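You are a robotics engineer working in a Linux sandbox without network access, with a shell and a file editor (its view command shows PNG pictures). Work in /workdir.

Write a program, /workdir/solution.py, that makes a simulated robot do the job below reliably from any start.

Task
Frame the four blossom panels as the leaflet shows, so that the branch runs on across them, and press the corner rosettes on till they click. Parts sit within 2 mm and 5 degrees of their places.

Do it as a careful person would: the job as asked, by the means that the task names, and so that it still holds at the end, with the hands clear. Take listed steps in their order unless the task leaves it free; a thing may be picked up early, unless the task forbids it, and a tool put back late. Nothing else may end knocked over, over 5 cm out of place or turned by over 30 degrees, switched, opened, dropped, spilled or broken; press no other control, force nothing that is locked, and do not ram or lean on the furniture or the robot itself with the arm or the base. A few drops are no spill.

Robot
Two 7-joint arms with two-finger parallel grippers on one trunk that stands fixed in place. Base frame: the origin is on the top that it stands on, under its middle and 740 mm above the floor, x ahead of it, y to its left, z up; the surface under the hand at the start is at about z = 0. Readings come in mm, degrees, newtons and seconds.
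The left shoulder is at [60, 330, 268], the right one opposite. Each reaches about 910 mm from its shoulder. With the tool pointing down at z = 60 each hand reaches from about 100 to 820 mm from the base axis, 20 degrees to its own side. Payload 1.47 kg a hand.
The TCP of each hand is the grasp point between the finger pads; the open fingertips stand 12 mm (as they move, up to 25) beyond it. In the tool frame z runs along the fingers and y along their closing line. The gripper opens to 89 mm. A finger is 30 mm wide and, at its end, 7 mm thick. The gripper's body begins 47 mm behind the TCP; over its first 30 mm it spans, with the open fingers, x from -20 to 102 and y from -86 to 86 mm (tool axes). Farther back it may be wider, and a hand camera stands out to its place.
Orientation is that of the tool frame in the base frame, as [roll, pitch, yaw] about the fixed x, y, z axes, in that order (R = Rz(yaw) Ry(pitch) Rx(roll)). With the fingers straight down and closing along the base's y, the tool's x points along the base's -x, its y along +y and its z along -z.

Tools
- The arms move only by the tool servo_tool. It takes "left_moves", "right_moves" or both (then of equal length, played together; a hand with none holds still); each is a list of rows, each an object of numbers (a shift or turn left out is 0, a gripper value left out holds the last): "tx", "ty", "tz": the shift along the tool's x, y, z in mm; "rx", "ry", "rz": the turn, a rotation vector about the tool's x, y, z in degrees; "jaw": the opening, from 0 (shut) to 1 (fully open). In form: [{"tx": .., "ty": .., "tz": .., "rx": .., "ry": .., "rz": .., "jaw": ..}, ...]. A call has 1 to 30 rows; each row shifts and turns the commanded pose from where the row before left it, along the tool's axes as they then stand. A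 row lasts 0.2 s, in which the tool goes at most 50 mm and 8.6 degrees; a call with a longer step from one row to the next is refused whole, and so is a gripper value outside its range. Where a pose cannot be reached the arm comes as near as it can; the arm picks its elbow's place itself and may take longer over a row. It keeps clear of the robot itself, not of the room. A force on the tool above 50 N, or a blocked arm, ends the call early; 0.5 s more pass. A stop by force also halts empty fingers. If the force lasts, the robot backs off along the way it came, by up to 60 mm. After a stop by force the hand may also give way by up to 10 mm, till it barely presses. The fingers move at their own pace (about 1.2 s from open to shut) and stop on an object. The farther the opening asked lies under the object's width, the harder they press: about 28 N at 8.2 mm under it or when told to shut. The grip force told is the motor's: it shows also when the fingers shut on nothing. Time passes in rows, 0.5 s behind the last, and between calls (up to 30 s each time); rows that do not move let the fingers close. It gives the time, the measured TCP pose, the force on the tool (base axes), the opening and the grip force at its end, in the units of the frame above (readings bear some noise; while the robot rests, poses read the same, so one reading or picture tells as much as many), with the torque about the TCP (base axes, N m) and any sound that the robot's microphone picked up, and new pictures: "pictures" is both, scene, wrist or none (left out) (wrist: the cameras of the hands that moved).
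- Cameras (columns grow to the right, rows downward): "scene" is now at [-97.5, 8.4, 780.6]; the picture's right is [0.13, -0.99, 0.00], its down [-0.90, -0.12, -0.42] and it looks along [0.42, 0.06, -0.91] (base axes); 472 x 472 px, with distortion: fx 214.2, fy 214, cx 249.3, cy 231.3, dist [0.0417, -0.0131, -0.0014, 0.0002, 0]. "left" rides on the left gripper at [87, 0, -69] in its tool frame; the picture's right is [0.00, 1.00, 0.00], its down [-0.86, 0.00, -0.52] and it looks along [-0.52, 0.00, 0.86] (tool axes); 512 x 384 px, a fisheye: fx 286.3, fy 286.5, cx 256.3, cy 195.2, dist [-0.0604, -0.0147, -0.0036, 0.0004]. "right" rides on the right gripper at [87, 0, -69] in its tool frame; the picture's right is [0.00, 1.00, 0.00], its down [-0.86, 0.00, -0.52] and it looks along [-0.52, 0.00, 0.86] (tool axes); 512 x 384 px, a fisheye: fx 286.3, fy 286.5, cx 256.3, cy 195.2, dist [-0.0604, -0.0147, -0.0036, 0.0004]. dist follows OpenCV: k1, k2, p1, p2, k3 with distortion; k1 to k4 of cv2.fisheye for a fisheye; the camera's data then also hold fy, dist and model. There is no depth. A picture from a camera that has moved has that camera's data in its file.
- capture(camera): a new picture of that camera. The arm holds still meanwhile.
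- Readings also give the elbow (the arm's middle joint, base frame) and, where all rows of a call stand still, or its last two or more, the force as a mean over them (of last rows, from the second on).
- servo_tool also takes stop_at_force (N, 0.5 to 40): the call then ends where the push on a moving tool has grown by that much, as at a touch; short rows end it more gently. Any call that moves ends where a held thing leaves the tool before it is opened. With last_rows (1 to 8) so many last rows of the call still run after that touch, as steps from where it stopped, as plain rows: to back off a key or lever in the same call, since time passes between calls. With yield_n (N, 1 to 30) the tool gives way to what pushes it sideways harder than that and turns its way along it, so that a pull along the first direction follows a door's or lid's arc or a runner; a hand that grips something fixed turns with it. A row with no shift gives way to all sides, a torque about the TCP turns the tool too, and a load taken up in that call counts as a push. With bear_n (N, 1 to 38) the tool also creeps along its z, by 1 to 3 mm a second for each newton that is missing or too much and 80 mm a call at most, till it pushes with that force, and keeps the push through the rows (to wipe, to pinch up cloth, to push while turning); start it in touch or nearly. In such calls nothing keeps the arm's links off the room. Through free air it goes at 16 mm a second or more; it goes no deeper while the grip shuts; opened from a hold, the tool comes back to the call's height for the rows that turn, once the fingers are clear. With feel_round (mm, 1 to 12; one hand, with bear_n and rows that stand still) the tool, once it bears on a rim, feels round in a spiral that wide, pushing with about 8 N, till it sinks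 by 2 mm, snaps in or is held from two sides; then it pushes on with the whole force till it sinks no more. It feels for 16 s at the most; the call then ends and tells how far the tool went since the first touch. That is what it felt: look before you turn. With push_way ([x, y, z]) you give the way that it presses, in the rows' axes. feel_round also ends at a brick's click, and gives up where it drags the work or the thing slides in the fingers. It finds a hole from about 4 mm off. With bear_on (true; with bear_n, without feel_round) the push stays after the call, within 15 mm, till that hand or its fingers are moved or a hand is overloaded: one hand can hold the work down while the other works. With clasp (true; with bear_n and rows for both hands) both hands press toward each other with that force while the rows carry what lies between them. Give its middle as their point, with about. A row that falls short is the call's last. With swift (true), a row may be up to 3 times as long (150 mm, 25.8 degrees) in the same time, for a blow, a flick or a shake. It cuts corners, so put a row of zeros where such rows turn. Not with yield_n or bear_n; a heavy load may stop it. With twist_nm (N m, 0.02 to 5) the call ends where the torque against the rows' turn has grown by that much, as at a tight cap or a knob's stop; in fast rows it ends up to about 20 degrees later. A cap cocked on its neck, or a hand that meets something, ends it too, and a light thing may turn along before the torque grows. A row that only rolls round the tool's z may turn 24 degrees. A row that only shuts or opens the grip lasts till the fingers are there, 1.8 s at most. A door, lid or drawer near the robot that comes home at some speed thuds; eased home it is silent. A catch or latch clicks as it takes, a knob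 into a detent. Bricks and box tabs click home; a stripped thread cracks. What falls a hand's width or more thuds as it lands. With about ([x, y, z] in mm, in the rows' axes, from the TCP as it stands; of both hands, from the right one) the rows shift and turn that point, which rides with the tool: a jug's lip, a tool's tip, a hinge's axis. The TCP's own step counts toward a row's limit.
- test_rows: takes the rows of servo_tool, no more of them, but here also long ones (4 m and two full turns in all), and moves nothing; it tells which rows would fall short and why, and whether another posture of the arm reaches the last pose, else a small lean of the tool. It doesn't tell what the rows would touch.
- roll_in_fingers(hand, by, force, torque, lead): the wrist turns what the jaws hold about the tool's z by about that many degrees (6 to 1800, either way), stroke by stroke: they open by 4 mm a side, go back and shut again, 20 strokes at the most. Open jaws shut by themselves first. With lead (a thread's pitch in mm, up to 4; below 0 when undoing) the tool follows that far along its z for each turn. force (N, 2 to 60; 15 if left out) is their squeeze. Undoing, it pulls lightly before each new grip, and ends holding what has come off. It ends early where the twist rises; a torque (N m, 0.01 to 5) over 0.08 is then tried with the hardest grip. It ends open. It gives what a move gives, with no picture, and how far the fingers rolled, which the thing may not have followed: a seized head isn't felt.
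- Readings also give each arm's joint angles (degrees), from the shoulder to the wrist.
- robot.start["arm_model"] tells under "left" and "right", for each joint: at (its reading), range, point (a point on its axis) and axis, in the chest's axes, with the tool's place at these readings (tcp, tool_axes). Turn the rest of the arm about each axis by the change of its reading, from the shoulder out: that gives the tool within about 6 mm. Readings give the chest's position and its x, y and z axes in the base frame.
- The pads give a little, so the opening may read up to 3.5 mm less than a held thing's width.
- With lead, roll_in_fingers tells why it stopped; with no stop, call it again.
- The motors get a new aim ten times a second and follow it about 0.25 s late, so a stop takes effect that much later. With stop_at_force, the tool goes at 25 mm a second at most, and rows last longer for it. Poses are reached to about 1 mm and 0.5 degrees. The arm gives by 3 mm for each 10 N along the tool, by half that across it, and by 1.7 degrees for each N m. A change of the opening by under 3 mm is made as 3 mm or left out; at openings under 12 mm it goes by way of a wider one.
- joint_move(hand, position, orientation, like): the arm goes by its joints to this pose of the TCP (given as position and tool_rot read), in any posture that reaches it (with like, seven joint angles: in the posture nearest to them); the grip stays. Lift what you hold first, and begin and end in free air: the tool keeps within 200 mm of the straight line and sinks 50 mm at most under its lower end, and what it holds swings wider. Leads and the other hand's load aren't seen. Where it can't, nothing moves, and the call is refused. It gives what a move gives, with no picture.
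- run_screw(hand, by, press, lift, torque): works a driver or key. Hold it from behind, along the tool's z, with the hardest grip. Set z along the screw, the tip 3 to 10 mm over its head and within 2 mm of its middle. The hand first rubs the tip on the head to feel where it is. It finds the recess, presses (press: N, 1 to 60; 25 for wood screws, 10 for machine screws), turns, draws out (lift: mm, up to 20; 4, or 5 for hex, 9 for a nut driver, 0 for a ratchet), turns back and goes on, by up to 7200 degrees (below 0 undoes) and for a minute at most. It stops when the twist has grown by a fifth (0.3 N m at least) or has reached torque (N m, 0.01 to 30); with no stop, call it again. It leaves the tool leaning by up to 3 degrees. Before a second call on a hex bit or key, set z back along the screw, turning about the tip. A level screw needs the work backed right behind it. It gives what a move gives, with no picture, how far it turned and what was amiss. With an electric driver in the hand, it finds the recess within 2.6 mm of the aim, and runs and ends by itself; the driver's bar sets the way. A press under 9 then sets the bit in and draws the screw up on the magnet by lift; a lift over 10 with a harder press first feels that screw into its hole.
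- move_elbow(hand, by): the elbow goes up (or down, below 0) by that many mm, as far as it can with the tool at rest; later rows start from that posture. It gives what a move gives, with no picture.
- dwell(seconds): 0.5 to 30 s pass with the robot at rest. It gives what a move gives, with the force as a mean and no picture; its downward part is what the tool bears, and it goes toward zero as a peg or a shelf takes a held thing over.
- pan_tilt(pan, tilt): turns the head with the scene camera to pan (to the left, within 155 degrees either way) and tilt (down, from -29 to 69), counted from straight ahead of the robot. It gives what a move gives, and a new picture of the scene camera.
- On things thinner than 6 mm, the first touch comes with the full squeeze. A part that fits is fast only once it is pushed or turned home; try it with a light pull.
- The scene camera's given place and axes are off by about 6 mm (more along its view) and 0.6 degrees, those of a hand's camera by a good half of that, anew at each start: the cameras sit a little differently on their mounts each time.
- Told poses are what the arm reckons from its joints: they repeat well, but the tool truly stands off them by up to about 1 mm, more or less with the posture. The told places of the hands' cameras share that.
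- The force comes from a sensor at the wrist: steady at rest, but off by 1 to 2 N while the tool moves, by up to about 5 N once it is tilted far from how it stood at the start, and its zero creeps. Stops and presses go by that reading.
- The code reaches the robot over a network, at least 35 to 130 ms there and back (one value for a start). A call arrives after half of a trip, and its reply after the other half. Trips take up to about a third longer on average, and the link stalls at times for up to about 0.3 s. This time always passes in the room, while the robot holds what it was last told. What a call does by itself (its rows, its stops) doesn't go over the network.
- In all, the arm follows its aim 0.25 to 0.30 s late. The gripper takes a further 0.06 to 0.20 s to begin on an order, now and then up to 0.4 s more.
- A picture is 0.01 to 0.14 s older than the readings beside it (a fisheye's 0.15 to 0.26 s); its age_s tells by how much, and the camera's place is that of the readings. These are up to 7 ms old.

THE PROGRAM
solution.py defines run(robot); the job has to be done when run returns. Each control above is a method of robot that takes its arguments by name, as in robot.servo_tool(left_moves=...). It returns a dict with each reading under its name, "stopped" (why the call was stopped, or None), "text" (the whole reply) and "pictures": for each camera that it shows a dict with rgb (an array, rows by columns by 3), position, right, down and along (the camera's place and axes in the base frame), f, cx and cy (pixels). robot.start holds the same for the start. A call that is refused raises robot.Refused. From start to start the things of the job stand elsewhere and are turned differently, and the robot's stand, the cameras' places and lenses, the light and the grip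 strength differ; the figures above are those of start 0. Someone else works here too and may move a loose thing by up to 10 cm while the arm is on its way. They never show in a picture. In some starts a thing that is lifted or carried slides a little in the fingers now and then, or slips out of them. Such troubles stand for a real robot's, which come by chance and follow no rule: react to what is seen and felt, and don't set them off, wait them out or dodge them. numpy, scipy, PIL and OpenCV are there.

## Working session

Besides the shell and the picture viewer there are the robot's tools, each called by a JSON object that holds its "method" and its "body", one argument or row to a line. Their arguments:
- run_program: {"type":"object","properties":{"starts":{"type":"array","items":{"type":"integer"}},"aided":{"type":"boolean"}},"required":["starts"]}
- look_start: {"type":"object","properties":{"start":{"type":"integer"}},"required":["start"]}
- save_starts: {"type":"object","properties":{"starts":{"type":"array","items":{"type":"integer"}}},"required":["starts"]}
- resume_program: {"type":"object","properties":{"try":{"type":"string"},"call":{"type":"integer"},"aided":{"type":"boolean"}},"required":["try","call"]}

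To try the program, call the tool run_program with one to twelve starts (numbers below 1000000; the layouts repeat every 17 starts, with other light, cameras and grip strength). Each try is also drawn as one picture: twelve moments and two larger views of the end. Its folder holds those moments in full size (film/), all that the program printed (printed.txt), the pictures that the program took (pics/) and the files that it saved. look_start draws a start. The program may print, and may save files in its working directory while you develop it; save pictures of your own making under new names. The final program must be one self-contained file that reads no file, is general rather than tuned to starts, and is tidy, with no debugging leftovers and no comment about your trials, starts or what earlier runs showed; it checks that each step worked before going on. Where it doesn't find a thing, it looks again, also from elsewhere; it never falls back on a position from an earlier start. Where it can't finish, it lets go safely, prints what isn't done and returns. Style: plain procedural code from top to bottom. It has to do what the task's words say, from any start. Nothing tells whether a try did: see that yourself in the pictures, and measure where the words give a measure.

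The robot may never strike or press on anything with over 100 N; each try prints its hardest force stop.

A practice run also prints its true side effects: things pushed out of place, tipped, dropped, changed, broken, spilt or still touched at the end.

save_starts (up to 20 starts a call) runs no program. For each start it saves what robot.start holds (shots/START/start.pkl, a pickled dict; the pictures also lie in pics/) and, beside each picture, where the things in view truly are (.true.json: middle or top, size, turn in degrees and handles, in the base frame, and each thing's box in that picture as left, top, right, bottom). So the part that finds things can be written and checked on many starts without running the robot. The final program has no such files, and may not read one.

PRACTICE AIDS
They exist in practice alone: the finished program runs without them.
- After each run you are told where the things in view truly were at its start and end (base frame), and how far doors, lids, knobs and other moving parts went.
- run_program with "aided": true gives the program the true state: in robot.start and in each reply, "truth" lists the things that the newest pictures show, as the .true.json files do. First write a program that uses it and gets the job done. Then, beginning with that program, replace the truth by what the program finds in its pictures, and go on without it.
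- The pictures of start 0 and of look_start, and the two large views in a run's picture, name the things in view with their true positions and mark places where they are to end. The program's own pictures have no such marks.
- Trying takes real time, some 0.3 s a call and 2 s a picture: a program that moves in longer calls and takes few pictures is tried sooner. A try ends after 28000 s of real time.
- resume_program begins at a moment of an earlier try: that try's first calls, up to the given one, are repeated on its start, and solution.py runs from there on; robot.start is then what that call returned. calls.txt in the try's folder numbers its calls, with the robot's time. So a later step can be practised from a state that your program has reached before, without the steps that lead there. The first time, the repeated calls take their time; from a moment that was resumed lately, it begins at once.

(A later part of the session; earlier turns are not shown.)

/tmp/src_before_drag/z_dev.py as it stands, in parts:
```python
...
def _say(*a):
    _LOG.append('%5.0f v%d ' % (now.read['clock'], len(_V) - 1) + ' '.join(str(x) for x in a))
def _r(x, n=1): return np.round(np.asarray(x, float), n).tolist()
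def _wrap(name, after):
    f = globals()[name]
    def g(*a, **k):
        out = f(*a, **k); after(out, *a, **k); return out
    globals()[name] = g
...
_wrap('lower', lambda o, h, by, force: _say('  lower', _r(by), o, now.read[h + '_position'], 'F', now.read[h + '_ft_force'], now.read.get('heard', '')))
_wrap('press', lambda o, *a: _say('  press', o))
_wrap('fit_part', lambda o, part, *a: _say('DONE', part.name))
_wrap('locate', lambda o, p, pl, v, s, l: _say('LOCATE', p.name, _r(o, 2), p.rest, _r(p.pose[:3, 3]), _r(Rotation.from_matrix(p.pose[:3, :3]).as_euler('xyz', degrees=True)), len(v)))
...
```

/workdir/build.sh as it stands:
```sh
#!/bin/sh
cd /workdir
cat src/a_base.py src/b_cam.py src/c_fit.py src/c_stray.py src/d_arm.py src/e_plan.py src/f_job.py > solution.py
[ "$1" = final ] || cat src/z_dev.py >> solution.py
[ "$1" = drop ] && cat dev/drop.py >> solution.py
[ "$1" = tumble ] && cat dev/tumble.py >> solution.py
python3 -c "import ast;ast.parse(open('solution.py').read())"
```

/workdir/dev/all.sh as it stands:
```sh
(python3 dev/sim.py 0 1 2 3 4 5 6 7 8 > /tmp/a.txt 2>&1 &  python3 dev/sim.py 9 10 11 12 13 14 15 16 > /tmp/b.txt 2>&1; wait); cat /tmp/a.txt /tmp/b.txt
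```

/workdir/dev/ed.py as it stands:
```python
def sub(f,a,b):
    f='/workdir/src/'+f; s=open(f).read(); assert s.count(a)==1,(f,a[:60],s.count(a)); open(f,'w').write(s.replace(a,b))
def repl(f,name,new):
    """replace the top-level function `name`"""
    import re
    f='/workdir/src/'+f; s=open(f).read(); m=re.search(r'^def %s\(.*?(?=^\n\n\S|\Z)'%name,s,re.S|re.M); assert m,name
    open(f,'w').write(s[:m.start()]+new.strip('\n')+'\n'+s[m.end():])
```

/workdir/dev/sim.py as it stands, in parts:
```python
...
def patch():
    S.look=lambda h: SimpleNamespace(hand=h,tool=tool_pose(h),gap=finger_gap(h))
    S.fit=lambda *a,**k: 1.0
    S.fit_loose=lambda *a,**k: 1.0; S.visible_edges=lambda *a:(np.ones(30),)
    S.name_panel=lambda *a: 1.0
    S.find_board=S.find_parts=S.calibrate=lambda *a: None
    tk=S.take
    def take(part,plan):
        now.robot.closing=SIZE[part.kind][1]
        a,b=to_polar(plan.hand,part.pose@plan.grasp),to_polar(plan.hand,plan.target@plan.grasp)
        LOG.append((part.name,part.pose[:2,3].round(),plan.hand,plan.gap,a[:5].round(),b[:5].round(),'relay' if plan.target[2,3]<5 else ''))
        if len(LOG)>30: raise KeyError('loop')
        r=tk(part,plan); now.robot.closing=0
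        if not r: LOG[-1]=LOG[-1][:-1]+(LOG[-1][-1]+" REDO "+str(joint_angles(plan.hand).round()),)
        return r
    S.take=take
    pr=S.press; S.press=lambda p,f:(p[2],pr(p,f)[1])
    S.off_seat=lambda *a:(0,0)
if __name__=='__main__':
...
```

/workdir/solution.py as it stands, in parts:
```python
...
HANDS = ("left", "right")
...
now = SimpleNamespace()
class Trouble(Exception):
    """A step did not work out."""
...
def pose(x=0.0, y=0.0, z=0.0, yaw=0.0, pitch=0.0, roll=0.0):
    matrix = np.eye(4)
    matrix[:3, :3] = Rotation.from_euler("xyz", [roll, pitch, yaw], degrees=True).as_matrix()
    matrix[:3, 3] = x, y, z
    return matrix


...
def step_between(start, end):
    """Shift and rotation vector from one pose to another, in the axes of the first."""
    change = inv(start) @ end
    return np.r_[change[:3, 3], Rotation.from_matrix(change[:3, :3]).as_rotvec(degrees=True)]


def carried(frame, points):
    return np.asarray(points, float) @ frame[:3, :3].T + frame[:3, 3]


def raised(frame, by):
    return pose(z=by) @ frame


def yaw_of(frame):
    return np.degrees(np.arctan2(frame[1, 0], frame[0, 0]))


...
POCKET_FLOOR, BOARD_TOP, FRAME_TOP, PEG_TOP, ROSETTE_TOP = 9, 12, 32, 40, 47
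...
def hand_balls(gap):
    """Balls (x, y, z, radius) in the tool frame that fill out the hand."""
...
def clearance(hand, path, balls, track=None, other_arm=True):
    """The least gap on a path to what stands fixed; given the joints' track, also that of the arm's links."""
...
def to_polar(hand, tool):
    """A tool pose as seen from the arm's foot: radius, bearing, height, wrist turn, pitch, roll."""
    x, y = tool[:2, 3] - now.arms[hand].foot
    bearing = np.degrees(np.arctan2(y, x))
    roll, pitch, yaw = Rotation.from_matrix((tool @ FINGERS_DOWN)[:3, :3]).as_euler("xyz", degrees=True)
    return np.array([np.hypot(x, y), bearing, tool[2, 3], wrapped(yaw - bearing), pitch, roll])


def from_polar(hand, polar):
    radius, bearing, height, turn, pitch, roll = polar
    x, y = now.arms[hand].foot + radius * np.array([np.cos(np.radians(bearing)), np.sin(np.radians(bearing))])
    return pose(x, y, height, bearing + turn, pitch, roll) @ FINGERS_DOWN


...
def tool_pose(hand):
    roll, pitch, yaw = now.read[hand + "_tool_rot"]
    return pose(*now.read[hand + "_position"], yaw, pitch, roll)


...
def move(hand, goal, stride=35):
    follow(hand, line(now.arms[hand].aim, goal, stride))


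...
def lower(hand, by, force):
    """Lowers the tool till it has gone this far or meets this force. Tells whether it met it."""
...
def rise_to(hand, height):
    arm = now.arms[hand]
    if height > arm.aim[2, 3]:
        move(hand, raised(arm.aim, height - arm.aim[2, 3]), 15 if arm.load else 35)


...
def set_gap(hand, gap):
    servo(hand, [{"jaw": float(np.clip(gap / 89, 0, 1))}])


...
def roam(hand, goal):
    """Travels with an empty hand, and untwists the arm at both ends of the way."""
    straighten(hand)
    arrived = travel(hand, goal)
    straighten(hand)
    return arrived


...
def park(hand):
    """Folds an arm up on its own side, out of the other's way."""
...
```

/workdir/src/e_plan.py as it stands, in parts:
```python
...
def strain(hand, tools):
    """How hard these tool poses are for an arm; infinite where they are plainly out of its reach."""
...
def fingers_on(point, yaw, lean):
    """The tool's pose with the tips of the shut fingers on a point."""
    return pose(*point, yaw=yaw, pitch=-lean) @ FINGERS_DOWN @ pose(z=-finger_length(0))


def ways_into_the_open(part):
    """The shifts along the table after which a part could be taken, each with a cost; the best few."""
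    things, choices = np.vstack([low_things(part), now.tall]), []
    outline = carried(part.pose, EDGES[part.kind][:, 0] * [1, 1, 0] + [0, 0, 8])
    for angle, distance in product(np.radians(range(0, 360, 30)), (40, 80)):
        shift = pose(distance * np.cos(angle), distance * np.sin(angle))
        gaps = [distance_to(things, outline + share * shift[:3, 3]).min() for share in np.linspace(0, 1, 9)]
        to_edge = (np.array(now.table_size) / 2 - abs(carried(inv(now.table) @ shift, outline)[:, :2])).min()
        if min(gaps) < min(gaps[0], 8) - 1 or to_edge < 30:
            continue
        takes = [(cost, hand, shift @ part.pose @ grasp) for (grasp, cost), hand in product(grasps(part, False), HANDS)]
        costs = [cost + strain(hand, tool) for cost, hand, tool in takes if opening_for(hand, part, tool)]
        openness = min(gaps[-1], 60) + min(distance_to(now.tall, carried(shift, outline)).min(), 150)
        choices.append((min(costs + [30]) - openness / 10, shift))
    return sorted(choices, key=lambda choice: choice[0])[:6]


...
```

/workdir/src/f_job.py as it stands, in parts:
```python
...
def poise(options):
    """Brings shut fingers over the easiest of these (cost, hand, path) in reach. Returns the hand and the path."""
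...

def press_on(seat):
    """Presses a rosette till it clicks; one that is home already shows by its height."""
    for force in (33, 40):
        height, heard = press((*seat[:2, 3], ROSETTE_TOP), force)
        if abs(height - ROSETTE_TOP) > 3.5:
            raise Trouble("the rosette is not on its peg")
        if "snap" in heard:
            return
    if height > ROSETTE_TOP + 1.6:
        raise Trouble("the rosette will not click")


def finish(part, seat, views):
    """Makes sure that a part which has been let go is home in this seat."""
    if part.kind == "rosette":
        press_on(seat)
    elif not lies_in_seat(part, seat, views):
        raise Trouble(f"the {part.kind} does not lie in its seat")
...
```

```bash
cd /workdir && grep -vE "no travel|elbow|  fit|TEST" runs/049_start221/log.txt | awk '$1>=1130 && $1<=1290' | cut -c1-230; echo; grep -vE "no travel|elbow|  fit|TEST" runs/031_start170/log.txt | awk '$1>=1100 && $1<=1160' | cut -c1-230; ls runs/053_start184/pics | tail -12
```

```text
 1134 v136   lower 40.0 False [331.3, -225.8, 27.2] F [-0.3, 0.6, 0.5] 
 1135 v136   grip left
 1144 v139   line_up [0.27, -0.15, -0.63, 0.1, -0.04, -0.13]
 1146 v139   lower 10.0 False [171.5, -51.5, 60.1] F [-1.6, 3.1, 6.0] 
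 1146 v140   off_seat rosette [0.4, 2.9] [0.2, -0.3, 2.9, 0.1, 0.1, -0.2]
 1160 v141   !! left stopped in row 19 (left hand): the force on the tool changed by as much as was asked; the commanded pose now lies on the row's line, as far along as the tool got snap [172.5, -52.9, 71.8] 29
 1160 v141   lower 43.0 True [172.5, -52.9, 71.8] F [-0.7, 1.3, 2.6] snap
 1161 v141   press (np.float64(47.209555439558414), 'snap')
 1161 v141 DONE rosette
 1161 v141 PLAN rosette [159.0, -207.0] ('direct', 3.2, 'left', 'gap', 39, 'shift', 0.0, 'pick', [546.0, -80.0, 30.0, 94.0, 12.0], 'put', [324.0, -22.0, 62.0, -3.0, 12.0])
 1168 v142 PLAN rosette [158.0, -206.0] ('direct', 3.4, 'left', 'gap', 39, 'shift', 0.0, 'pick', [545.0, -80.0, 30.0, 122.0, 12.0], 'put', [324.0, -22.0, 62.0, -3.0, 12.0])
 1179 v143   lower 40.0 False [158.8, -206.6, 31.5] F [-0.6, 0.9, 0.4] 
 1181 v143   grip left
 1192 v146   line_up [-0.05, 0.08, 0.24, 0.29, -0.14, -0.07]
 1193 v146   lower 10.0 True [362.1, 205.6, 74.6] F [-1.1, -0.9, 8.1] 
 1194 v146   !! left stopped in row 1 (left hand): the held thing left the tool; the commanded pose is now the measured one snap [359.9, 207.8, 72.8] 1
 1194 v147 TROUBLE the rosette has slipped out of the fingers
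 1245 v153 LOCATE rosette 0.14 (0, 0) [360.6, 207.1, 33.5] [0.4, -2.5, -96.7] 6
 1269 v153   lower 43.0 True [360.8, 208.3, 71.4] F [-0.5, 0.2, 1.2] 
 1270 v153   press (np.float64(46.49797973882653), '')
 1280 v153   lower 43.0 True [362.8, 209.9, 71.5] F [-1.4, -1.1, 2.0] 
 1281 v153   press (np.float64(46.597979738826524), '')

 1104 v133   lower 40.0 False [259.4, -121.6, 30.6] F [0.2, 0.2, 0.8] 
 1105 v133   grip right
 1119 v136   line_up [0.16, 0.11, -0.83, 0.16, 0.1, -0.01]
 1121 v136   lower 10.0 False [184.1, 216.8, 64.2] F [-1.2, -0.9, 4.1] 
 1122 v137   off_seat rosette [0.5, 2.8] [0.2, -0.5, 2.7, 0.2, -0.0, 0.0]
 1137 v138   lower 43.0 True [191.4, 220.0, 72.8] F [0.7, -1.0, 3.9] 
 1138 v138   press (np.float64(48.67082549327465), '')
 1147 v138   !! right stopped in row 23 (right hand): the force on the tool changed by as much as was asked; the commanded pose now lies on the row's line, as far along as the tool got snap [193.6, 221.2, 71.5] 29
 1147 v138   lower 43.0 True [193.6, 221.2, 71.5] F [0.6, -1.2, 3.3] snap
 1148 v138   press (np.float64(47.37082549327465), 'snap')
 1148 v138 DONE rosette
 1157 v138 END cpu 84 {'panel': 4, 'long': 2, 'short': 2, 'rosette': 4}
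750_right.json
750_right.png
756_right.json
756_right.png
759_right.json
759_right.png
792_left.json
792_left.png
796_left.json
796_left.png
800_left.json
800_left.png
```

```bash
cd /workdir && export PYTHONPATH=dev:$PYTHONPATH OMP_NUM_THREADS=1 && python3 - <<'EOF'
from ed import *
sub('e_plan.py','''def ways_into_the_open(part):''','''def plan_presses(point):
    """Ways in which shut fingers could press on a point, as (cost, hand, path)."""
    options = []
    for hand, lean in product(HANDS, (0, 10, -10, 20, -20)):
        for yaw in (yaw_of(now.arms[hand].aim), *range(0, 360, 30)):
            tool = fingers_on(point, yaw, lean)
            cost = strain(hand, tool) + abs(lean) / 3 + norm(step_between(now.arms[hand].aim, tool)) / 150
            if np.isfinite(cost) and clearance(hand, [tool], hand_balls(0)) > 4:
                options.append((cost, hand, [tool]))
    return options


def ways_into_the_open(part):''')
import re
s=open('src/f_job.py').read()
m=re.search(r'^def press\(.*?(?=^def )',s,re.S|re.M); open('src/f_job.py','w').write(s[:m.start()]+s[m.end():])
repl('f_job.py','press_on','''def press_on(seat):
    """Presses a rosette till it clicks, in another way each time; one that is home already shows by its height."""
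    options = plan_presses(carried(now.board.pose, (*seat[:2, 3], ROSETTE_TOP)))
    for force in (33, 40, 40):
        hand, (tool,) = poise(options)
        lower(hand, 43, force)
        proud, heard = tool_pose(hand)[2, 3] - tool[2, 3], now.read.get("heard") or ""
        rise_to(hand, tool[2, 3] + 40)
        if abs(proud) > 3.5:
            raise Trouble("the rosette is not on its peg")
        if "snap" in heard:
            return
        options = [(cost + 5 * (other == hand and abs(path[0][2, 2] - tool[2, 2]) < 0.01), other, path)
                   for cost, other, path in options]
    if proud > 1.5:
        raise Trouble("the rosette will not click")
''')
sub('z_dev.py','''_wrap('press', lambda o, *a: _say('  press', o))
''','''_wrap('poise', lambda o, *a: _say('  poise', o[0], _r(to_polar(o[0], o[1][0])), _r((o[1][-1] - o[1][0])[:2, 3])))
_wrap('back_out', lambda o, h: _say('BACKOUT', h, now.read[h + '_position']))
''')
s=open('dev/sim.py').read()
s=s.replace('''    pr=S.press; S.press=lambda p,f:(p[2],pr(p,f)[1])
''','''    lw=S.lower; S.lower=lambda h,by,f: lw(h,12 if by==43 else by,f)
'''); open('dev/sim.py','w').write(s)
EOF
cat > dev/wedge.py <<'EOF'
_adv, _once = advance, []
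def advance(kind):
    if not _once:
        _once.append(1)
        tool = from_polar('left', [389, -93, 46, -27, 20, 0])
        h, p = poise([(0, 'left', [tool, pose(-69, -40) @ tool])])
        move(h, p[1], 8); rise_to(h, 100)
        raise Trouble('wedged')
    _adv(kind)
EOF
./build.sh && sh dev/all.sh | grep -E "cpu|Error|REDO"; cat dev/wedge.py >> solution.py
```

```text
0 (10, 6) cpu 4 sim 450 bad 0 top 58 high rows 0 
1 (10, 6) cpu 3 sim 442 bad 0 top 58 high rows 0 
2 (10, 6) cpu 8 sim 450 bad 0 top 58 high rows 0 
3 (10, 6) cpu 3 sim 450 bad 0 top 58 high rows 0 
4 (10, 6) cpu 7 sim 484 bad 0 top 58 high rows 0 
5 (10, 6) cpu 7 sim 477 bad 0 top 58 high rows 0 
6 (10, 6) cpu 3 sim 459 bad 0 top 58 high rows 0 
7 (10, 6) cpu 3 sim 469 bad 0 top 58 high rows 0 
8 (10, 6) cpu 3 sim 492 bad 0 top 58 high rows 0 
9 (9, 6) cpu 3 sim 459 bad 0 top 164 high rows 51 
10 (7, 6) cpu 7 sim 425 bad 0 top 58 high rows 0 
11 (10, 6) cpu 5 sim 496 bad 0 top 58 high rows 0 
12 (10, 6) cpu 3 sim 429 bad 0 top 58 high rows 0 
13 (10, 6) cpu 3 sim 439 bad 0 top 58 high rows 0 
14 (7, 6) cpu 5 sim 440 bad 0 top 58 high rows 0 
15 (10, 6) cpu 2 sim 426 bad 0 top 58 high rows 0 
16 (10, 6) cpu 6 sim 529 bad 0 top 58 high rows 0 
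     red [ 616. -153.] left 61 [684. -44.  34.  33. -30.] [601. -50.  34. -40. -30.] relay REDO [ 47.  37.  -2.  96. -38.  26.  66.]
```

{"method": "run_program", "body": {
  "starts": [14]
}}

```text
start 14: the program ran to its end; ended at 953 s after 663 calls; force stops 0; side effects: none; picture: runs/054_start14/film.png
truly, at the start (base frame, mm): frame back board middle [357.0, 242.0, 20.0], turned 116.0 degrees; white blossom panel middle [211.0, -124.0, 9.0], turned -158.0 degrees; pink blossom panel middle [245.0, 39.0, 9.0], turned -139.0 degrees; red blossom panel middle [377.0, -127.0, 9.0], turned 31.0 degrees; blue blossom panel middle [76.0, 140.0, 9.0], turned -23.0 degrees; long gilt moulding middle [578.0, 284.0, 10.0], turned -50.0 degrees; short gilt moulding middle [761.0, 499.0, 10.0], turned -73.0 degrees; long gilt moulding middle [558.0, 400.0, 10.0], turned 142.0 degrees; short gilt moulding middle [700.0, 376.0, 10.0], turned -57.0 degrees; corner rosette middle [302.0, -291.0, 8.0], turned 56.0 degrees; corner rosette middle [45.0, -125.0, 8.0], turned 105.0 degrees; corner rosette middle [76.0, -53.0, 8.0], turned -77.0 degrees; corner rosette middle [137.0, -2.0, 8.0], turned 173.0 degrees; leaflet middle [650.0, -13.0, 133.0], turned -135.0 degrees
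truly, at the end (base frame, mm): frame back board middle [355.0, 241.0, 20.0], turned 116.0 degrees; white blossom panel middle [315.0, 325.0, 18.0], turned -64.0 degrees; pink blossom panel middle [342.0, 269.0, 18.0], turned -64.0 degrees; red blossom panel middle [370.0, 213.0, 18.0], turned -64.0 degrees; blue blossom panel middle [394.0, 157.0, 18.0], turned -64.0 degrees; long gilt moulding middle [435.0, 280.0, 22.0], turned -64.0 degrees; short gilt moulding middle [414.0, 121.0, 22.0], turned 26.0 degrees; long gilt moulding middle [276.0, 202.0, 22.0], turned 116.0 degrees; short gilt moulding middle [296.0, 362.0, 22.0], turned -154.0 degrees; corner rosette middle [335.0, 82.0, 40.0], turned 72.0 degrees; corner rosette middle [376.0, 400.0, 40.0], turned -154.0 degrees; corner rosette middle [218.0, 323.0, 40.0], turned -151.0 degrees; corner rosette middle [493.0, 159.0, 40.0], turned 162.0 degrees
Trouble: no way to get the fingertips there
Trouble: the panel is not where it was
Trouble: stopped in row 5 (left hand): the held thing left the tool; the commanded pose is now the measured one
  953 v119 END cpu 74 {'panel': 4, 'long': 2, 'short': 2, 'rosette': 4}
```

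```bash
cd /workdir && grep -E "TEST|no travel left|poise|TROUBLE|LOCATE|GOLD" runs/054_start14/log.txt | cut -c1-220 | head -20; cat > dev/wedge.py <<'EOF'
_adv, _once = advance, []
def advance(kind):
    if not _once:
        _once.append(1)
        now.daring = 10
        tools = [from_polar('left', [r, b, 46, -27, 20, 0]) for r, b in ((389, -93), (392, -92), (395, -91), (400, -90))]
        park('right'); set_gap('left', 0)
        for t in tools:
            if roam('left', raised(t, 25)): break
        move('left', raised(pose(-69, -40) @ tools[0], 0), 8); rise_to('left', 100)
        _say('WEDGED', now.read['left_position'])
        raise Trouble('wedged')
    if len(_once) > 1: raise SystemError('enough')
    _once.append(1); _adv(kind)
EOF
./build.sh; cat dev/wedge.py >> solution.py
```

```text
  101 v12   no travel left [397.0, -94.0, 69.0, -26.0, 20.0, -0.0]
  101 v12 TROUBLE no way to get the fingertips there
  160 v20 TROUBLE the panel is not where it was
  335 v46   TEST ['right_moves'] 18 right hand would fall short: row 14, 15, 16, 17, 18 (row 14: the arm would meet the other arm; short by 79.0 mm and 11.0 degrees; another posture of the arm reaches the last pose)
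  335 v46   TEST ['right_moves'] 18 right hand would fall short: row 14, 15, 16, 17, 18 (row 14: the arm would meet the other arm; short by 29.0 mm and 3.0 degrees; no clear posture reaches the last pose from here; it do
  335 v46   TEST ['right_moves'] 20 right hand would fall short: row 16, 17, 18, 19, 20 (row 16: the arm would meet the other arm; short by 31.0 mm and 10.0 degrees; no clear posture reaches the last pose from here; it d
  483 v65 TROUBLE stopped in row 5 (left hand): the held thing left the tool; the commanded pose is now the measured one
  530 v71 LOCATE short 0.79 (0, 0) [703.4, 376.1, 0.7] [-0.2, 0.2, -57.4] 6
  736 v97   poise right [495.8, 56.2, 70.8, -7.8, 0.0, -0.0] [0.0, 0.0]
  798 v104   poise left [465.2, -21.5, 71.3, -20.3, -0.0, -0.0] [0.0, 0.0]
  848 v111   poise left [323.6, 12.5, 71.4, -9.0, 0.0, -0.0] [0.0, 0.0]
  939 v119   poise right [669.9, 76.1, 70.8, -106.1, 10.0, -0.0] [0.0, 0.0]
```

{"method": "run_program", "body": {
  "starts": [14]
}}

```text
start 14: the program ran to its end; ended at 198 s after 126 calls; force stops 0; side effects: none; picture: runs/055_start14/film.png
truly, at the start (base frame, mm): frame back board middle [357.0, 242.0, 20.0], turned 116.0 degrees; white blossom panel middle [211.0, -124.0, 9.0], turned -158.0 degrees; pink blossom panel middle [245.0, 39.0, 9.0], turned -139.0 degrees; red blossom panel middle [377.0, -127.0, 9.0], turned 31.0 degrees; blue blossom panel middle [76.0, 140.0, 9.0], turned -23.0 degrees; long gilt moulding middle [578.0, 284.0, 10.0], turned -50.0 degrees; short gilt moulding middle [761.0, 499.0, 10.0], turned -73.0 degrees; long gilt moulding middle [558.0, 400.0, 10.0], turned 142.0 degrees; short gilt moulding middle [700.0, 376.0, 10.0], turned -57.0 degrees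; corner rosette middle [302.0, -291.0, 8.0], turned 56.0 degrees; corner rosette middle [45.0, -125.0, 8.0], turned 105.0 degrees; corner rosette middle [76.0, -53.0, 8.0], turned -77.0 degrees; corner rosette middle [137.0, -2.0, 8.0], turned 173.0 degrees; leaflet middle [650.0, -13.0, 133.0], turned -135.0 degrees
truly, at the end (base frame, mm): frame back board middle [357.0, 242.0, 20.0], turned 116.0 degrees; white blossom panel middle [211.0, -124.0, 9.0], turned -158.0 degrees; pink blossom panel middle [245.0, 39.0, 9.0], turned -139.0 degrees; red blossom panel middle [372.0, 214.0, 18.0], turned -64.0 degrees; blue blossom panel middle [76.0, 140.0, 9.0], turned -23.0 degrees; long gilt moulding middle [578.0, 284.0, 10.0], turned -50.0 degrees; short gilt moulding middle [761.0, 499.0, 10.0], turned -73.0 degrees; long gilt moulding middle [558.0, 400.0, 10.0], turned 142.0 degrees; short gilt moulding middle [700.0, 376.0, 10.0], turned -57.0 degrees; corner rosette middle [302.0, -291.0, 8.0], turned 56.0 degrees; corner rosette middle [45.0, -125.0, 8.0], turned 105.0 degrees; corner rosette middle [76.0, -53.0, 8.0], turned -77.0 degrees; corner rosette middle [137.0, -2.0, 8.0], turned 173.0 degrees; leaflet middle [650.0, -13.0, 133.0], turned -135.0 degrees
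Trouble: wedged
Traceback (most recent call last):
  File "solution.py", line 1949, in run
    try: _run(robot)
         ~~~~^^^^^^^
  File "solution.py", line 1877, in run
    advance(unfinished()[0])
    ~~~~~~~^^^^^^^^^^^^^^^^^
  File "solution.py", line 1966, in advance
    if len(_once) > 1: raise SystemError('enough')
                       ^^^^^^^^^^^^^^^^^^^^^^^^^^^
SystemError: enough

  198 v25 END cpu 16 {'panel': 1, 'long': 0, 'short': 0, 'rosette': 0}
```

```bash
cd /workdir && grep -E "WEDGED|BACKOUT|parts|no travel left|!!|TROUBLE" runs/055_start14/log.txt | cut -c1-150 | head -40
```

```text
   93 v12 parts [('long', 558.0, 400.0, 0.0, -38), ('long', 578.0, 285.0, -0.0, -50), ('red', 377.0, -128.0, -0.0, 121), ('white', 211.0, -125.0, 0.0,
  114 v12 WEDGED [-29.2, -98.5, 100.4]
  114 v12 TROUBLE wedged
  155 v19 parts [('long', 558.0, 400.0, 0.0, -38), ('long', 577.0, 284.0, 0.0, -50), ('red', 378.0, -127.0, 0.0, 122), ('pink', 244.0, 39.0, 0.0, -49)
```

```bash
cd /workdir && sed -i "s/        raise Trouble('wedged')/        back_out('left'); raise SystemError('enough')/" dev/wedge.py && ./build.sh; cat dev/wedge.py >> solution.py
```

```text
(no output)
```

{"method": "run_program", "body": {
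  "starts": [14]
}}

```text
start 14: the program ran to its end; ended at 124 s after 71 calls; force stops 0; side effects: none; picture: runs/056_start14/film.png
truly, at the start (base frame, mm): frame back board middle [357.0, 242.0, 20.0], turned 116.0 degrees; white blossom panel middle [211.0, -124.0, 9.0], turned -158.0 degrees; pink blossom panel middle [245.0, 39.0, 9.0], turned -139.0 degrees; red blossom panel middle [377.0, -127.0, 9.0], turned 31.0 degrees; blue blossom panel middle [76.0, 140.0, 9.0], turned -23.0 degrees; long gilt moulding middle [578.0, 284.0, 10.0], turned -50.0 degrees; short gilt moulding middle [761.0, 499.0, 10.0], turned -73.0 degrees; long gilt moulding middle [558.0, 400.0, 10.0], turned 142.0 degrees; short gilt moulding middle [700.0, 376.0, 10.0], turned -57.0 degrees; corner rosette middle [302.0, -291.0, 8.0], turned 56.0 degrees; corner rosette middle [45.0, -125.0, 8.0], turned 105.0 degrees; corner rosette middle [76.0, -53.0, 8.0], turned -77.0 degrees; corner rosette middle [137.0, -2.0, 8.0], turned 173.0 degrees; leaflet middle [650.0, -13.0, 133.0], turned -135.0 degrees
truly, at the end (base frame, mm): frame back board middle [357.0, 242.0, 20.0], turned 116.0 degrees; white blossom panel middle [211.0, -124.0, 9.0], turned -158.0 degrees; pink blossom panel middle [245.0, 39.0, 9.0], turned -139.0 degrees; red blossom panel middle [377.0, -127.0, 9.0], turned 31.0 degrees; blue blossom panel middle [76.0, 140.0, 9.0], turned -23.0 degrees; long gilt moulding middle [578.0, 284.0, 10.0], turned -50.0 degrees; long gilt moulding middle [558.0, 400.0, 10.0], turned 142.0 degrees; short gilt moulding middle [700.0, 376.0, 10.0], turned -57.0 degrees; corner rosette middle [302.0, -291.0, 8.0], turned 56.0 degrees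; corner rosette middle [45.0, -125.0, 8.0], turned 105.0 degrees; corner rosette middle [76.0, -53.0, 8.0], turned -77.0 degrees; corner rosette middle [137.0, -2.0, 8.0], turned 173.0 degrees; leaflet middle [650.0, -13.0, 133.0], turned -135.0 degrees
Traceback (most recent call last):
  File "solution.py", line 1949, in run
    try: _run(robot)
         ~~~~^^^^^^^
  File "solution.py", line 1877, in run
    advance(unfinished()[0])
    ~~~~~~~^^^^^^^^^^^^^^^^^
  File "solution.py", line 1965, in advance
    back_out('left'); raise SystemError('enough')
                      ^^^^^^^^^^^^^^^^^^^^^^^^^^^
SystemError: enough

  124 v12 END cpu 8 {'panel': 0, 'long': 0, 'short': 0, 'rosette': 0}
```

```bash
cd /workdir && grep -E "WEDGED|BACKOUT|no travel left|!!|TROUBLE" runs/056_start14/log.txt | cut -c1-150 | head; tail -8 runs/056_start14/calls.txt
```

```text
  114 v12 WEDGED [-28.5, -98.4, 100.7]
  124 v12 BACKOUT left [359.1, 241.1, 138.7]
64 107.3 s servo_tool
65 108.7 s servo_tool
66 109.8 s servo_tool
67 112.6 s servo_tool
68 113.6 s servo_tool
69 114.5 s servo_tool
70 121.2 s servo_tool
71 123.6 s servo_tool
```

```bash
cd /workdir && ./build.sh drop && echo ok
```

```text
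ok
```

{"method": "run_program", "body": {
  "starts": [103,110,117,124]
}}

```text
start 103: the program ran to its end; ended at 3912 s after 2336 calls; force stops 0; side effects: none; picture: runs/057_start103/film.png
truly, at the start (base frame, mm): frame back board middle [330.0, 150.0, 20.0], turned -90.0 degrees; white blossom panel middle [441.0, -141.0, 9.0], turned 83.0 degrees; pink blossom panel middle [237.0, -82.0, 9.0], turned -61.0 degrees; red blossom panel middle [435.0, -52.0, 9.0], turned 84.0 degrees; blue blossom panel middle [254.0, -214.0, 9.0], turned -94.0 degrees; long gilt moulding middle [302.0, 346.0, 10.0], turned 7.0 degrees; short gilt moulding middle [373.0, 597.0, 10.0], turned -12.0 degrees; long gilt moulding middle [247.0, 443.0, 10.0], turned -13.0 degrees; short gilt moulding middle [308.0, 531.0, 10.0], turned 2.0 degrees; corner rosette middle [572.0, -201.0, 8.0], turned 155.0 degrees; corner rosette middle [124.0, 34.0, 8.0], turned -116.0 degrees; corner rosette middle [219.0, -339.0, 8.0], turned 140.0 degrees; corner rosette middle [358.0, -278.0, 8.0], turned 89.0 degrees; leaflet middle [618.0, 207.0, 133.0], turned -91.0 degrees
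truly, at the end (base frame, mm): frame back board middle [330.0, 149.0, 20.0], turned -90.0 degrees; white blossom panel middle [330.0, 242.0, 18.0], turned -90.0 degrees; pink blossom panel middle [330.0, 180.0, 18.0], turned -90.0 degrees; red blossom panel middle [330.0, 118.0, 18.0], turned -90.0 degrees; blue blossom panel middle [327.0, 56.0, 18.0], turned -90.0 degrees; long gilt moulding middle [419.0, 149.0, 22.0], turned 90.0 degrees; long gilt moulding middle [242.0, 149.0, 22.0], turned -90.0 degrees; short gilt moulding middle [331.0, 15.0, 22.0], turned -180.0 degrees; corner rosette middle [572.0, -201.0, 8.0], turned 155.0 degrees; corner rosette middle [282.0, 24.0, 39.0], turned -93.0 degrees; corner rosette middle [219.0, -339.0, 8.0], turned 140.0 degrees; corner rosette middle [358.0, -278.0, 8.0], turned 89.0 degrees
Trouble: DROPPED red
Trouble: DROPPED white
Trouble: DROPPED white
Trouble: DROPPED long
Trouble: DROPPED long
Trouble: DROPPED short
Trouble: DROPPED short
Trouble: DROPPED rosette
Trouble: the fingers missed the rosette
Trouble: the fingers missed the rosette
Trouble: the rosette that fell is not to be seen
Trouble: the fingers missed the rosette
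Trouble: the fingers missed the rosette
Trouble: the rosette that fell is not to be seen
Trouble: the fingers missed the rosette
Trouble: the fingers missed the rosette
Trouble: the rosette that fell is not to be seen
Trouble: the fingers missed the rosette
Trouble: the fingers missed the rosette
Trouble: the rosette that fell is not to be seen
Trouble: the fingers missed the rosette
Trouble: the fingers missed the rosette
Trouble: the rosette that fell is not to be seen
Trouble: the fingers missed the rosette
Trouble: the fingers missed the rosette
Trouble: the rosette that fell is not to be seen
Trouble: the fingers missed the rosette
Trouble: the fingers missed the rosette
Trouble: the rosette that fell is not to be seen
Trouble: the fingers missed the rosette
Trouble: the fingers missed the rosette
Not done: 4 of 4 rosette parts are not in place.
 3912 v375 END cpu 496 {'panel': 4, 'long': 2, 'short': 2, 'rosette': 0}

start 110: the program ran to its end; ended at 4596 s after 3038 calls; force stops 0; side effects: none; picture: runs/057_start110/film.png
truly, at the start (base frame, mm): frame back board middle [338.0, -43.0, 20.0], turned -88.0 degrees; white blossom panel middle [513.0, -287.0, 9.0], turned 85.0 degrees; pink blossom panel middle [109.0, -14.0, 9.0], turned 158.0 degrees; red blossom panel middle [499.0, -426.0, 9.0], turned -105.0 degrees; blue blossom panel middle [301.0, -265.0, 9.0], turned 102.0 degrees; long gilt moulding middle [286.0, 207.0, 10.0], turned -1.0 degrees; short gilt moulding middle [352.0, 317.0, 10.0], turned 1.0 degrees; long gilt moulding middle [310.0, 260.0, 10.0], turned 179.0 degrees; short gilt moulding middle [325.0, 455.0, 10.0], turned 136.0 degrees; corner rosette middle [392.0, -383.0, 8.0], turned -94.0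 degrees; corner rosette middle [189.0, -214.0, 8.0], turned 127.0 degrees; corner rosette middle [485.0, -172.0, 8.0], turned 25.0 degrees; corner rosette middle [233.0, -416.0, 8.0], turned 162.0 degrees; leaflet middle [621.0, 118.0, 133.0], turned -90.0 degrees
truly, at the end (base frame, mm): frame back board middle [339.0, -45.0, 20.0], turned -88.0 degrees; white blossom panel middle [335.0, 48.0, 18.0], turned -87.0 degrees; pink blossom panel middle [338.0, -14.0, 18.0], turned -88.0 degrees; red blossom panel middle [340.0, -76.0, 18.0], turned -88.0 degrees; blue blossom panel middle [340.0, -138.0, 18.0], turned -88.0 degrees; long gilt moulding middle [427.0, -41.0, 22.0], turned -88.0 degrees; short gilt moulding middle [233.0, 304.0, 12.0], turned 91.0 degrees; long gilt moulding middle [250.0, -48.0, 22.0], turned 92.0 degrees; short gilt moulding middle [344.0, -179.0, 22.0], turned -178.0 degrees; corner rosette middle [392.0, -383.0, 8.0], turned -94.0 degrees; corner rosette middle [189.0, -214.0, 8.0], turned 127.0 degrees; corner rosette middle [485.0, -172.0, 8.0], turned 25.0 degrees; corner rosette middle [233.0, -416.0, 8.0], turned 162.0 degrees
Trouble: DROPPED blue
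Trouble: DROPPED pink
Trouble: DROPPED pink
Trouble: DROPPED long
Trouble: DROPPED long
Trouble: DROPPED short
Trouble: stopped in row 5 (right hand): the held thing left the tool; the commanded pose is now the measured one
Trouble: the short is not where it was
Trouble: the short is not where it was
Trouble: the short is not where it was
Trouble: the short is not where it was
Trouble: the short is not where it was
Trouble: the short is not where it was
Trouble: the short is not where it was
Trouble: the short is not where it was
Trouble: the short is not where it was
Trouble: the short is not where it was
Trouble: the short is not where it was
Trouble: the fingers missed the short
Trouble: the short is not where it was
Trouble: the short is not where it was
Trouble: the short is not where it was
Trouble: the short is not where it was
Trouble: the short is not where it was
Trouble: the short is not where it was
Trouble: the short is not where it was
Trouble: the short is not where it was
Trouble: the short is not where it was
Trouble: the short is not where it was
Trouble: the short is not where it was
Trouble: the short is not where it was
Not done: 1 of 2 short parts are not in place.
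Not done: 4 of 4 rosette parts are not in place.
 4596 v493 END cpu 641 {'panel': 4, 'long': 2, 'short': 1, 'rosette': 0}

start 117: the program ran to its end; ended at 5199 s after 2978 calls; force stops 0; side effects: none; picture: runs/057_start117/film.png
truly, at the start (base frame, mm): frame back board middle [341.0, -5.0, 20.0], turned 95.0 degrees; white blossom panel middle [531.0, -380.0, 9.0], turned -176.0 degrees; pink blossom panel middle [391.0, -473.0, 9.0], turned 73.0 degrees; red blossom panel middle [502.0, -66.0, 9.0], turned 9.0 degrees; blue blossom panel middle [353.0, -299.0, 9.0], turned -63.0 degrees; long gilt moulding middle [351.0, 207.0, 10.0], turned 3.0 degrees; short gilt moulding middle [397.0, 327.0, 10.0], turned 0.0 degrees; long gilt moulding middle [400.0, 274.0, 10.0], turned 0.0 degrees; short gilt moulding middle [366.0, 390.0, 10.0], turned 178.0 degrees; corner rosette middle [232.0, -442.0, 8.0], turned 106.0 degrees; corner rosette middle [129.0, -18.0, 8.0], turned 51.0 degrees; corner rosette middle [529.0, -233.0, 8.0], turned -69.0 degrees; corner rosette middle [478.0, -194.0, 8.0], turned -89.0 degrees; leaflet middle [667.0, 84.0, 133.0], turned -91.0 degrees
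truly, at the end (base frame, mm): frame back board middle [341.0, -5.0, 20.0], turned 95.0 degrees; white blossom panel middle [333.0, 87.0, 18.0], turned -85.0 degrees; pink blossom panel middle [338.0, 25.0, 18.0], turned -85.0 degrees; red blossom panel middle [344.0, -36.0, 18.0], turned -85.0 degrees; blue blossom panel middle [346.0, -98.0, 18.0], turned -85.0 degrees; long gilt moulding middle [429.0, 3.0, 22.0], turned -85.0 degrees; short gilt moulding middle [329.0, 128.0, 22.0], turned 5.0 degrees; long gilt moulding middle [253.0, -14.0, 22.0], turned -85.0 degrees; short gilt moulding middle [353.0, -139.0, 22.0], turned -175.0 degrees; corner rosette middle [241.0, 120.0, 40.0], turned -174.0 degrees; corner rosette middle [440.0, -131.0, 40.0], turned -41.0 degrees; corner rosette middle [322.0, -70.0, 25.0], turned -24.0 degrees; corner rosette middle [416.0, 136.0, 40.0], turned -41.0 degrees
Trouble: stopped in row 9 (right hand): the held thing left the tool; the commanded pose is now the measured one
Trouble: DROPPED blue
Trouble: DROPPED white
Trouble: DROPPED long
Trouble: DROPPED long
Trouble: DROPPED short
Trouble: DROPPED short
Trouble: DROPPED rosette
Trouble: DROPPED rosette
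Trouble: the fingers missed the rosette
Trouble: the fingers missed the rosette
Trouble: DROPPED rosette
Trouble: no rosette found that a hand can take
Trouble: no rosette found that a hand can take
Trouble: no rosette found that a hand can take
Trouble: no rosette found that a hand can take
Trouble: no rosette found that a hand can take
Trouble: no rosette found that a hand can take
Trouble: no rosette found that a hand can take
Trouble: no rosette found that a hand can take
Trouble: no rosette found that a hand can take
Trouble: no rosette found that a hand can take
Trouble: no rosette found that a hand can take
Trouble: no rosette found that a hand can take
Trouble: no rosette found that a hand can take
Trouble: no rosette found that a hand can take
Trouble: no rosette found that a hand can take
Trouble: no rosette found that a hand can take
Trouble: no rosette found that a hand can take
Trouble: no rosette found that a hand can take
Not done: 1 of 4 rosette parts are not in place.
 5199 v507 END cpu 826 {'panel': 4, 'long': 2, 'short': 2, 'rosette': 3}

start 124: the program ran to its end; ended at 7451 s after 4380 calls; force stops 0; side effects: none; picture: runs/057_start124/film.png
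truly, at the start (base frame, mm): frame back board middle [365.0, 200.0, 20.0], turned -175.0 degrees; white blossom panel middle [615.0, -208.0, 9.0], turned 96.0 degrees; pink blossom panel middle [285.0, -39.0, 9.0], turned -160.0 degrees; red blossom panel middle [534.0, -98.0, 9.0], turned 94.0 degrees; blue blossom panel middle [487.0, -381.0, 9.0], turned 95.0 degrees; long gilt moulding middle [406.0, 528.0, 10.0], turned -6.0 degrees; short gilt moulding middle [366.0, 425.0, 10.0], turned -2.0 degrees; long gilt moulding middle [356.0, 360.0, 10.0], turned -2.0 degrees; short gilt moulding middle [397.0, 469.0, 10.0], turned 0.0 degrees; corner rosette middle [203.0, -300.0, 8.0], turned 91.0 degrees; corner rosette middle [340.0, -227.0, 8.0], turned 11.0 degrees; corner rosette middle [207.0, -119.0, 8.0], turned 35.0 degrees; corner rosette middle [229.0, -186.0, 8.0], turned 45.0 degrees; leaflet middle [666.0, 169.0, 133.0], turned -90.0 degrees
truly, at the end (base frame, mm): frame back board middle [366.0, 200.0, 20.0], turned -174.0 degrees; white blossom panel middle [458.0, 209.0, 18.0], turned -175.0 degrees; pink blossom panel middle [397.0, 203.0, 18.0], turned -175.0 degrees; red blossom panel middle [335.0, 196.0, 18.0], turned -174.0 degrees; blue blossom panel middle [272.0, 194.0, 18.0], turned -175.0 degrees; long gilt moulding middle [357.0, 288.0, 22.0], turned 6.0 degrees; short gilt moulding middle [232.0, 188.0, 22.0], turned -85.0 degrees; long gilt moulding middle [374.0, 112.0, 22.0], turned 5.0 degrees; short gilt moulding middle [499.0, 213.0, 22.0], turned 95.0 degrees; corner rosette middle [203.0, -300.0, 8.0], turned 91.0 degrees; corner rosette middle [340.0, -227.0, 8.0], turned 11.0 degrees; corner rosette middle [499.0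, 212.0, 39.0], turned 111.0 degrees; corner rosette middle [229.0, -186.0, 8.0], turned 45.0 degrees
Trouble: DROPPED pink
Trouble: DROPPED red
Trouble: DROPPED red
Trouble: DROPPED long
Trouble: DROPPED long
Trouble: DROPPED short
Trouble: DROPPED short
Trouble: DROPPED rosette
Trouble: the fingers missed the rosette
Trouble: the fingers missed the rosette
Trouble: the rosette that fell is not to be seen
Trouble: the fingers missed the rosette
Trouble: the fingers missed the rosette
Trouble: the fingers missed the rosette
Trouble: the fingers missed the rosette
Trouble: the rosette that fell is not to be seen
Trouble: the rosette that fell is not to be seen
Trouble: the fingers missed the rosette
Trouble: the fingers missed the rosette
Trouble: the fingers missed the rosette
Trouble: the fingers missed the rosette
Trouble: the rosette that fell is not to be seen
Trouble: the rosette that fell is not to be seen
Trouble: the fingers missed the rosette
Trouble: the fingers missed the rosette
Trouble: the fingers missed the rosette
Trouble: the rosette that fell is not to be seen
Trouble: the fingers missed the rosette
Trouble: the fingers missed the rosette
Trouble: the fingers missed the rosette
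Trouble: the rosette that fell is not to be seen
Not done: 4 of 4 rosette parts are not in place.
 7451 v773 END cpu 939 {'panel': 4, 'long': 2, 'short': 2, 'rosette': 0}
```

```bash
cd /workdir; for s in 103 124; do echo "== $s"; awk '/DROPPED rosette/{f=1} f' runs/057_start$s/log.txt | grep -E "STRAY|LOCATE|GOLD|TROUBLE|lower|parts|grip" | cut -c1-230 | head -24; done
```

```text
== 103
 2351 v228 TROUBLE DROPPED rosette
 2404 v234 LOCATE rosette 0.18 (0, 0) [281.9, 24.6, 31.6] [-0.4, 0.2, 101.4] 6
 2475 v244 GOLD [227.5, 800.0]
 2501 v247 LOCATE rosette 0.26 (90, 0) [97.0, 813.6, 0.0] [0.0, 0.0, 117.6] 3
 2501 v247 STRAY PLAN rosette (2.2, 'left', 'gap', 39, 'grasp', [0.0, 0.0, 30.0], 'pick', [485.0, 86.0, 30.0, 32.0, 12.0, -0.0], 'put', [318.0, 76.0, 28.0, -76.0, -44.0, -0.0])
 2522 v247   lower 40.0 False [96.3, 814.2, 30.9] F [-0.2, -0.5, 0.2] 
 2523 v247 TROUBLE the fingers missed the rosette
 2550 v250 LOCATE rosette 0.29 (90, 0) [33.6, 843.0, 13.4] [0.0, 0.0, 134.0] 3
 2550 v250 STRAY PLAN rosette (2.8, 'left', 'gap', 39, 'grasp', [0.0, 0.0, 27.0], 'pick', [514.0, 93.0, 41.0, 41.0, 0.0, 0.0], 'put', [309.0, 77.0, 26.0, 73.0, -56.0, -0.0])
 2575 v250   lower 40.0 False [33.9, 842.8, 39.7] F [-0.1, -0.1, 0.5] 
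 2576 v250 TROUBLE the fingers missed the rosette
 2641 v260 parts [('rosette', 572.0, -201.0, 0.0, -72), ('rosette', 357.0, -279.0, 0.0, -75), ('rosette', 220.0, -339.0, -0.0, -106)]
 2641 v260 TROUBLE the rosette that fell is not to be seen
 2669 v263 LOCATE rosette 0.28 (90, 0) [10.0, 853.4, 13.0] [0.0, 0.0, 155.6] 3
 2669 v263 STRAY PLAN rosette (2.4, 'left', 'gap', 39, 'grasp', [0.0, 0.0, 30.0], 'pick', [526.0, 96.0, 43.0, 60.0, 12.0, -0.0], 'put', [311.0, 82.0, 28.0, -82.0, -44.0, -0.0])
 2690 v263   lower 40.0 False [9.2, 853.6, 44.2] F [-0.4, -0.4, 0.1] 
 2692 v263 TROUBLE the fingers missed the rosette
 2723 v266 LOCATE rosette 0.28 (90, 0) [-22.4, 860.7, 0.0] [0.0, 0.0, -26.5] 3
 2723 v266 STRAY PLAN rosette (3.0, 'left', 'gap', 39, 'grasp', [9.0, -0.0, 30.0], 'pick', [532.0, 98.0, 30.0, 55.0, -15.0, -0.0], 'put', [318.0, 85.0, 35.0, -25.0, 41.0, -0.0])
 2745 v266   lower 40.0 False [-13.9, 856.6, 30.5] F [0.0, 0.0, 0.4] 
 2746 v266 TROUBLE the fingers missed the rosette
 2816 v276 parts [('rosette', 573.0, -200.0, 0.0, -72), ('rosette', 357.0, -278.0, 0.0, -76), ('rosette', 219.0, -339.0, -0.0, -111)]
 2816 v276 TROUBLE the rosette that fell is not to be seen
 2845 v279 LOCATE rosette 0.26 (90, 0) [-21.8, 869.1, 6.7] [0.0, 0.0, -177.3] 3
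== 124
 3268 v281 TROUBLE DROPPED rosette
 3323 v287 LOCATE rosette 0.16 (0, 0) [498.8, 211.6, 33.9] [0.5, 4.5, -8.4] 6
 3394 v297 GOLD [271.7, 750.4]
 3414 v300 LOCATE rosette 0.19 (90, 0) [76.7, 756.8, 0.0] [0.0, 0.0, 104.8] 3
 3414 v300 STRAY PLAN rosette (2.8, 'left', 'gap', 39, 'grasp', [0.0, 0.0, 27.0], 'pick', [427.0, 88.0, 27.0, 17.0, 0.0, -0.0], 'put', [342.0, 45.0, 26.0, 75.0, -56.0, -0.0])
 3438 v300   lower 40.0 False [76.5, 757.0, 26.8] F [-0.8, -0.6, -0.2] 
 3439 v300 TROUBLE the fingers missed the rosette
 3469 v303 LOCATE rosette 0.07 (90, 0) [36.7, 789.0, 12.5] [0.0, 0.0, -45.6] 3
 3532 v313 GOLD [331.7, 750.7]
 3556 v316 LOCATE rosette 0.07 (0, 0) [194.4, 770.7, 0.5] [0.0, 0.1, -78.0] 3
 3622 v326 parts [('rosette', 338.0, -228.0, -0.0, -77), ('rosette', 229.0, -187.0, -0.0, -102), ('rosette', 203.0, -300.0, 1.0, -72)]
 3634 v326 STRAY PLAN rosette (0.7, 'left', 'gap', 39, 'grasp', [-0.0, -0.0, 27.0], 'pick', [461.0, 73.0, 28.0, -16.0, -0.0, 0.0], 'put', [394.0, 65.0, 27.0, 10.0, 0.0, -0.0])
 3650 v326   lower 40.0 False [193.8, 771.0, 27.0] F [-0.7, -0.6, -0.8] 
 3651 v326 TROUBLE the fingers missed the rosette
 3678 v329 LOCATE rosette 0.0 (0, 0) [193.8, 771.1, 0.5] [0.1, 0.1, -78.3] 3
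 3741 v339 GOLD [486.7, 751.4]
 3806 v345 LOCATE rosette 0.0 (0, 0) [193.8, 771.1, 0.5] [0.1, 0.1, -78.3] 6
 3881 v355 parts [('rosette', 339.0, -228.0, -0.0, -103), ('rosette', 203.0, -301.0, 0.0, -107), ('rosette', 229.0, -186.0, 0.0, -106)]
 3881 v355 TROUBLE the rosette that fell is not to be seen
 3908 v358 LOCATE rosette 0.0 (0, 0) [193.8, 771.1, 0.5] [0.1, 0.1, -78.3] 3
 3978 v368 GOLD [246.7, 750.2]
 4002 v371 LOCATE rosette 0.2 (90, 0) [85.5, 757.3, 0.0] [0.0, 0.0, 108.0] 3
 4002 v371 STRAY PLAN rosette (3.3, 'left', 'gap', 39, 'grasp', [0.0, 0.0, 27.0], 'pick', [428.0, 87.0, 27.0, 21.0, 0.0, -0.0], 'put', [318.0, 50.0, 26.0, 71.0, -56.0, -0.0])
 4023 v371   lower 40.0 False [85.0, 757.2, 26.9] F [-0.3, -0.4, 0.0] 
```

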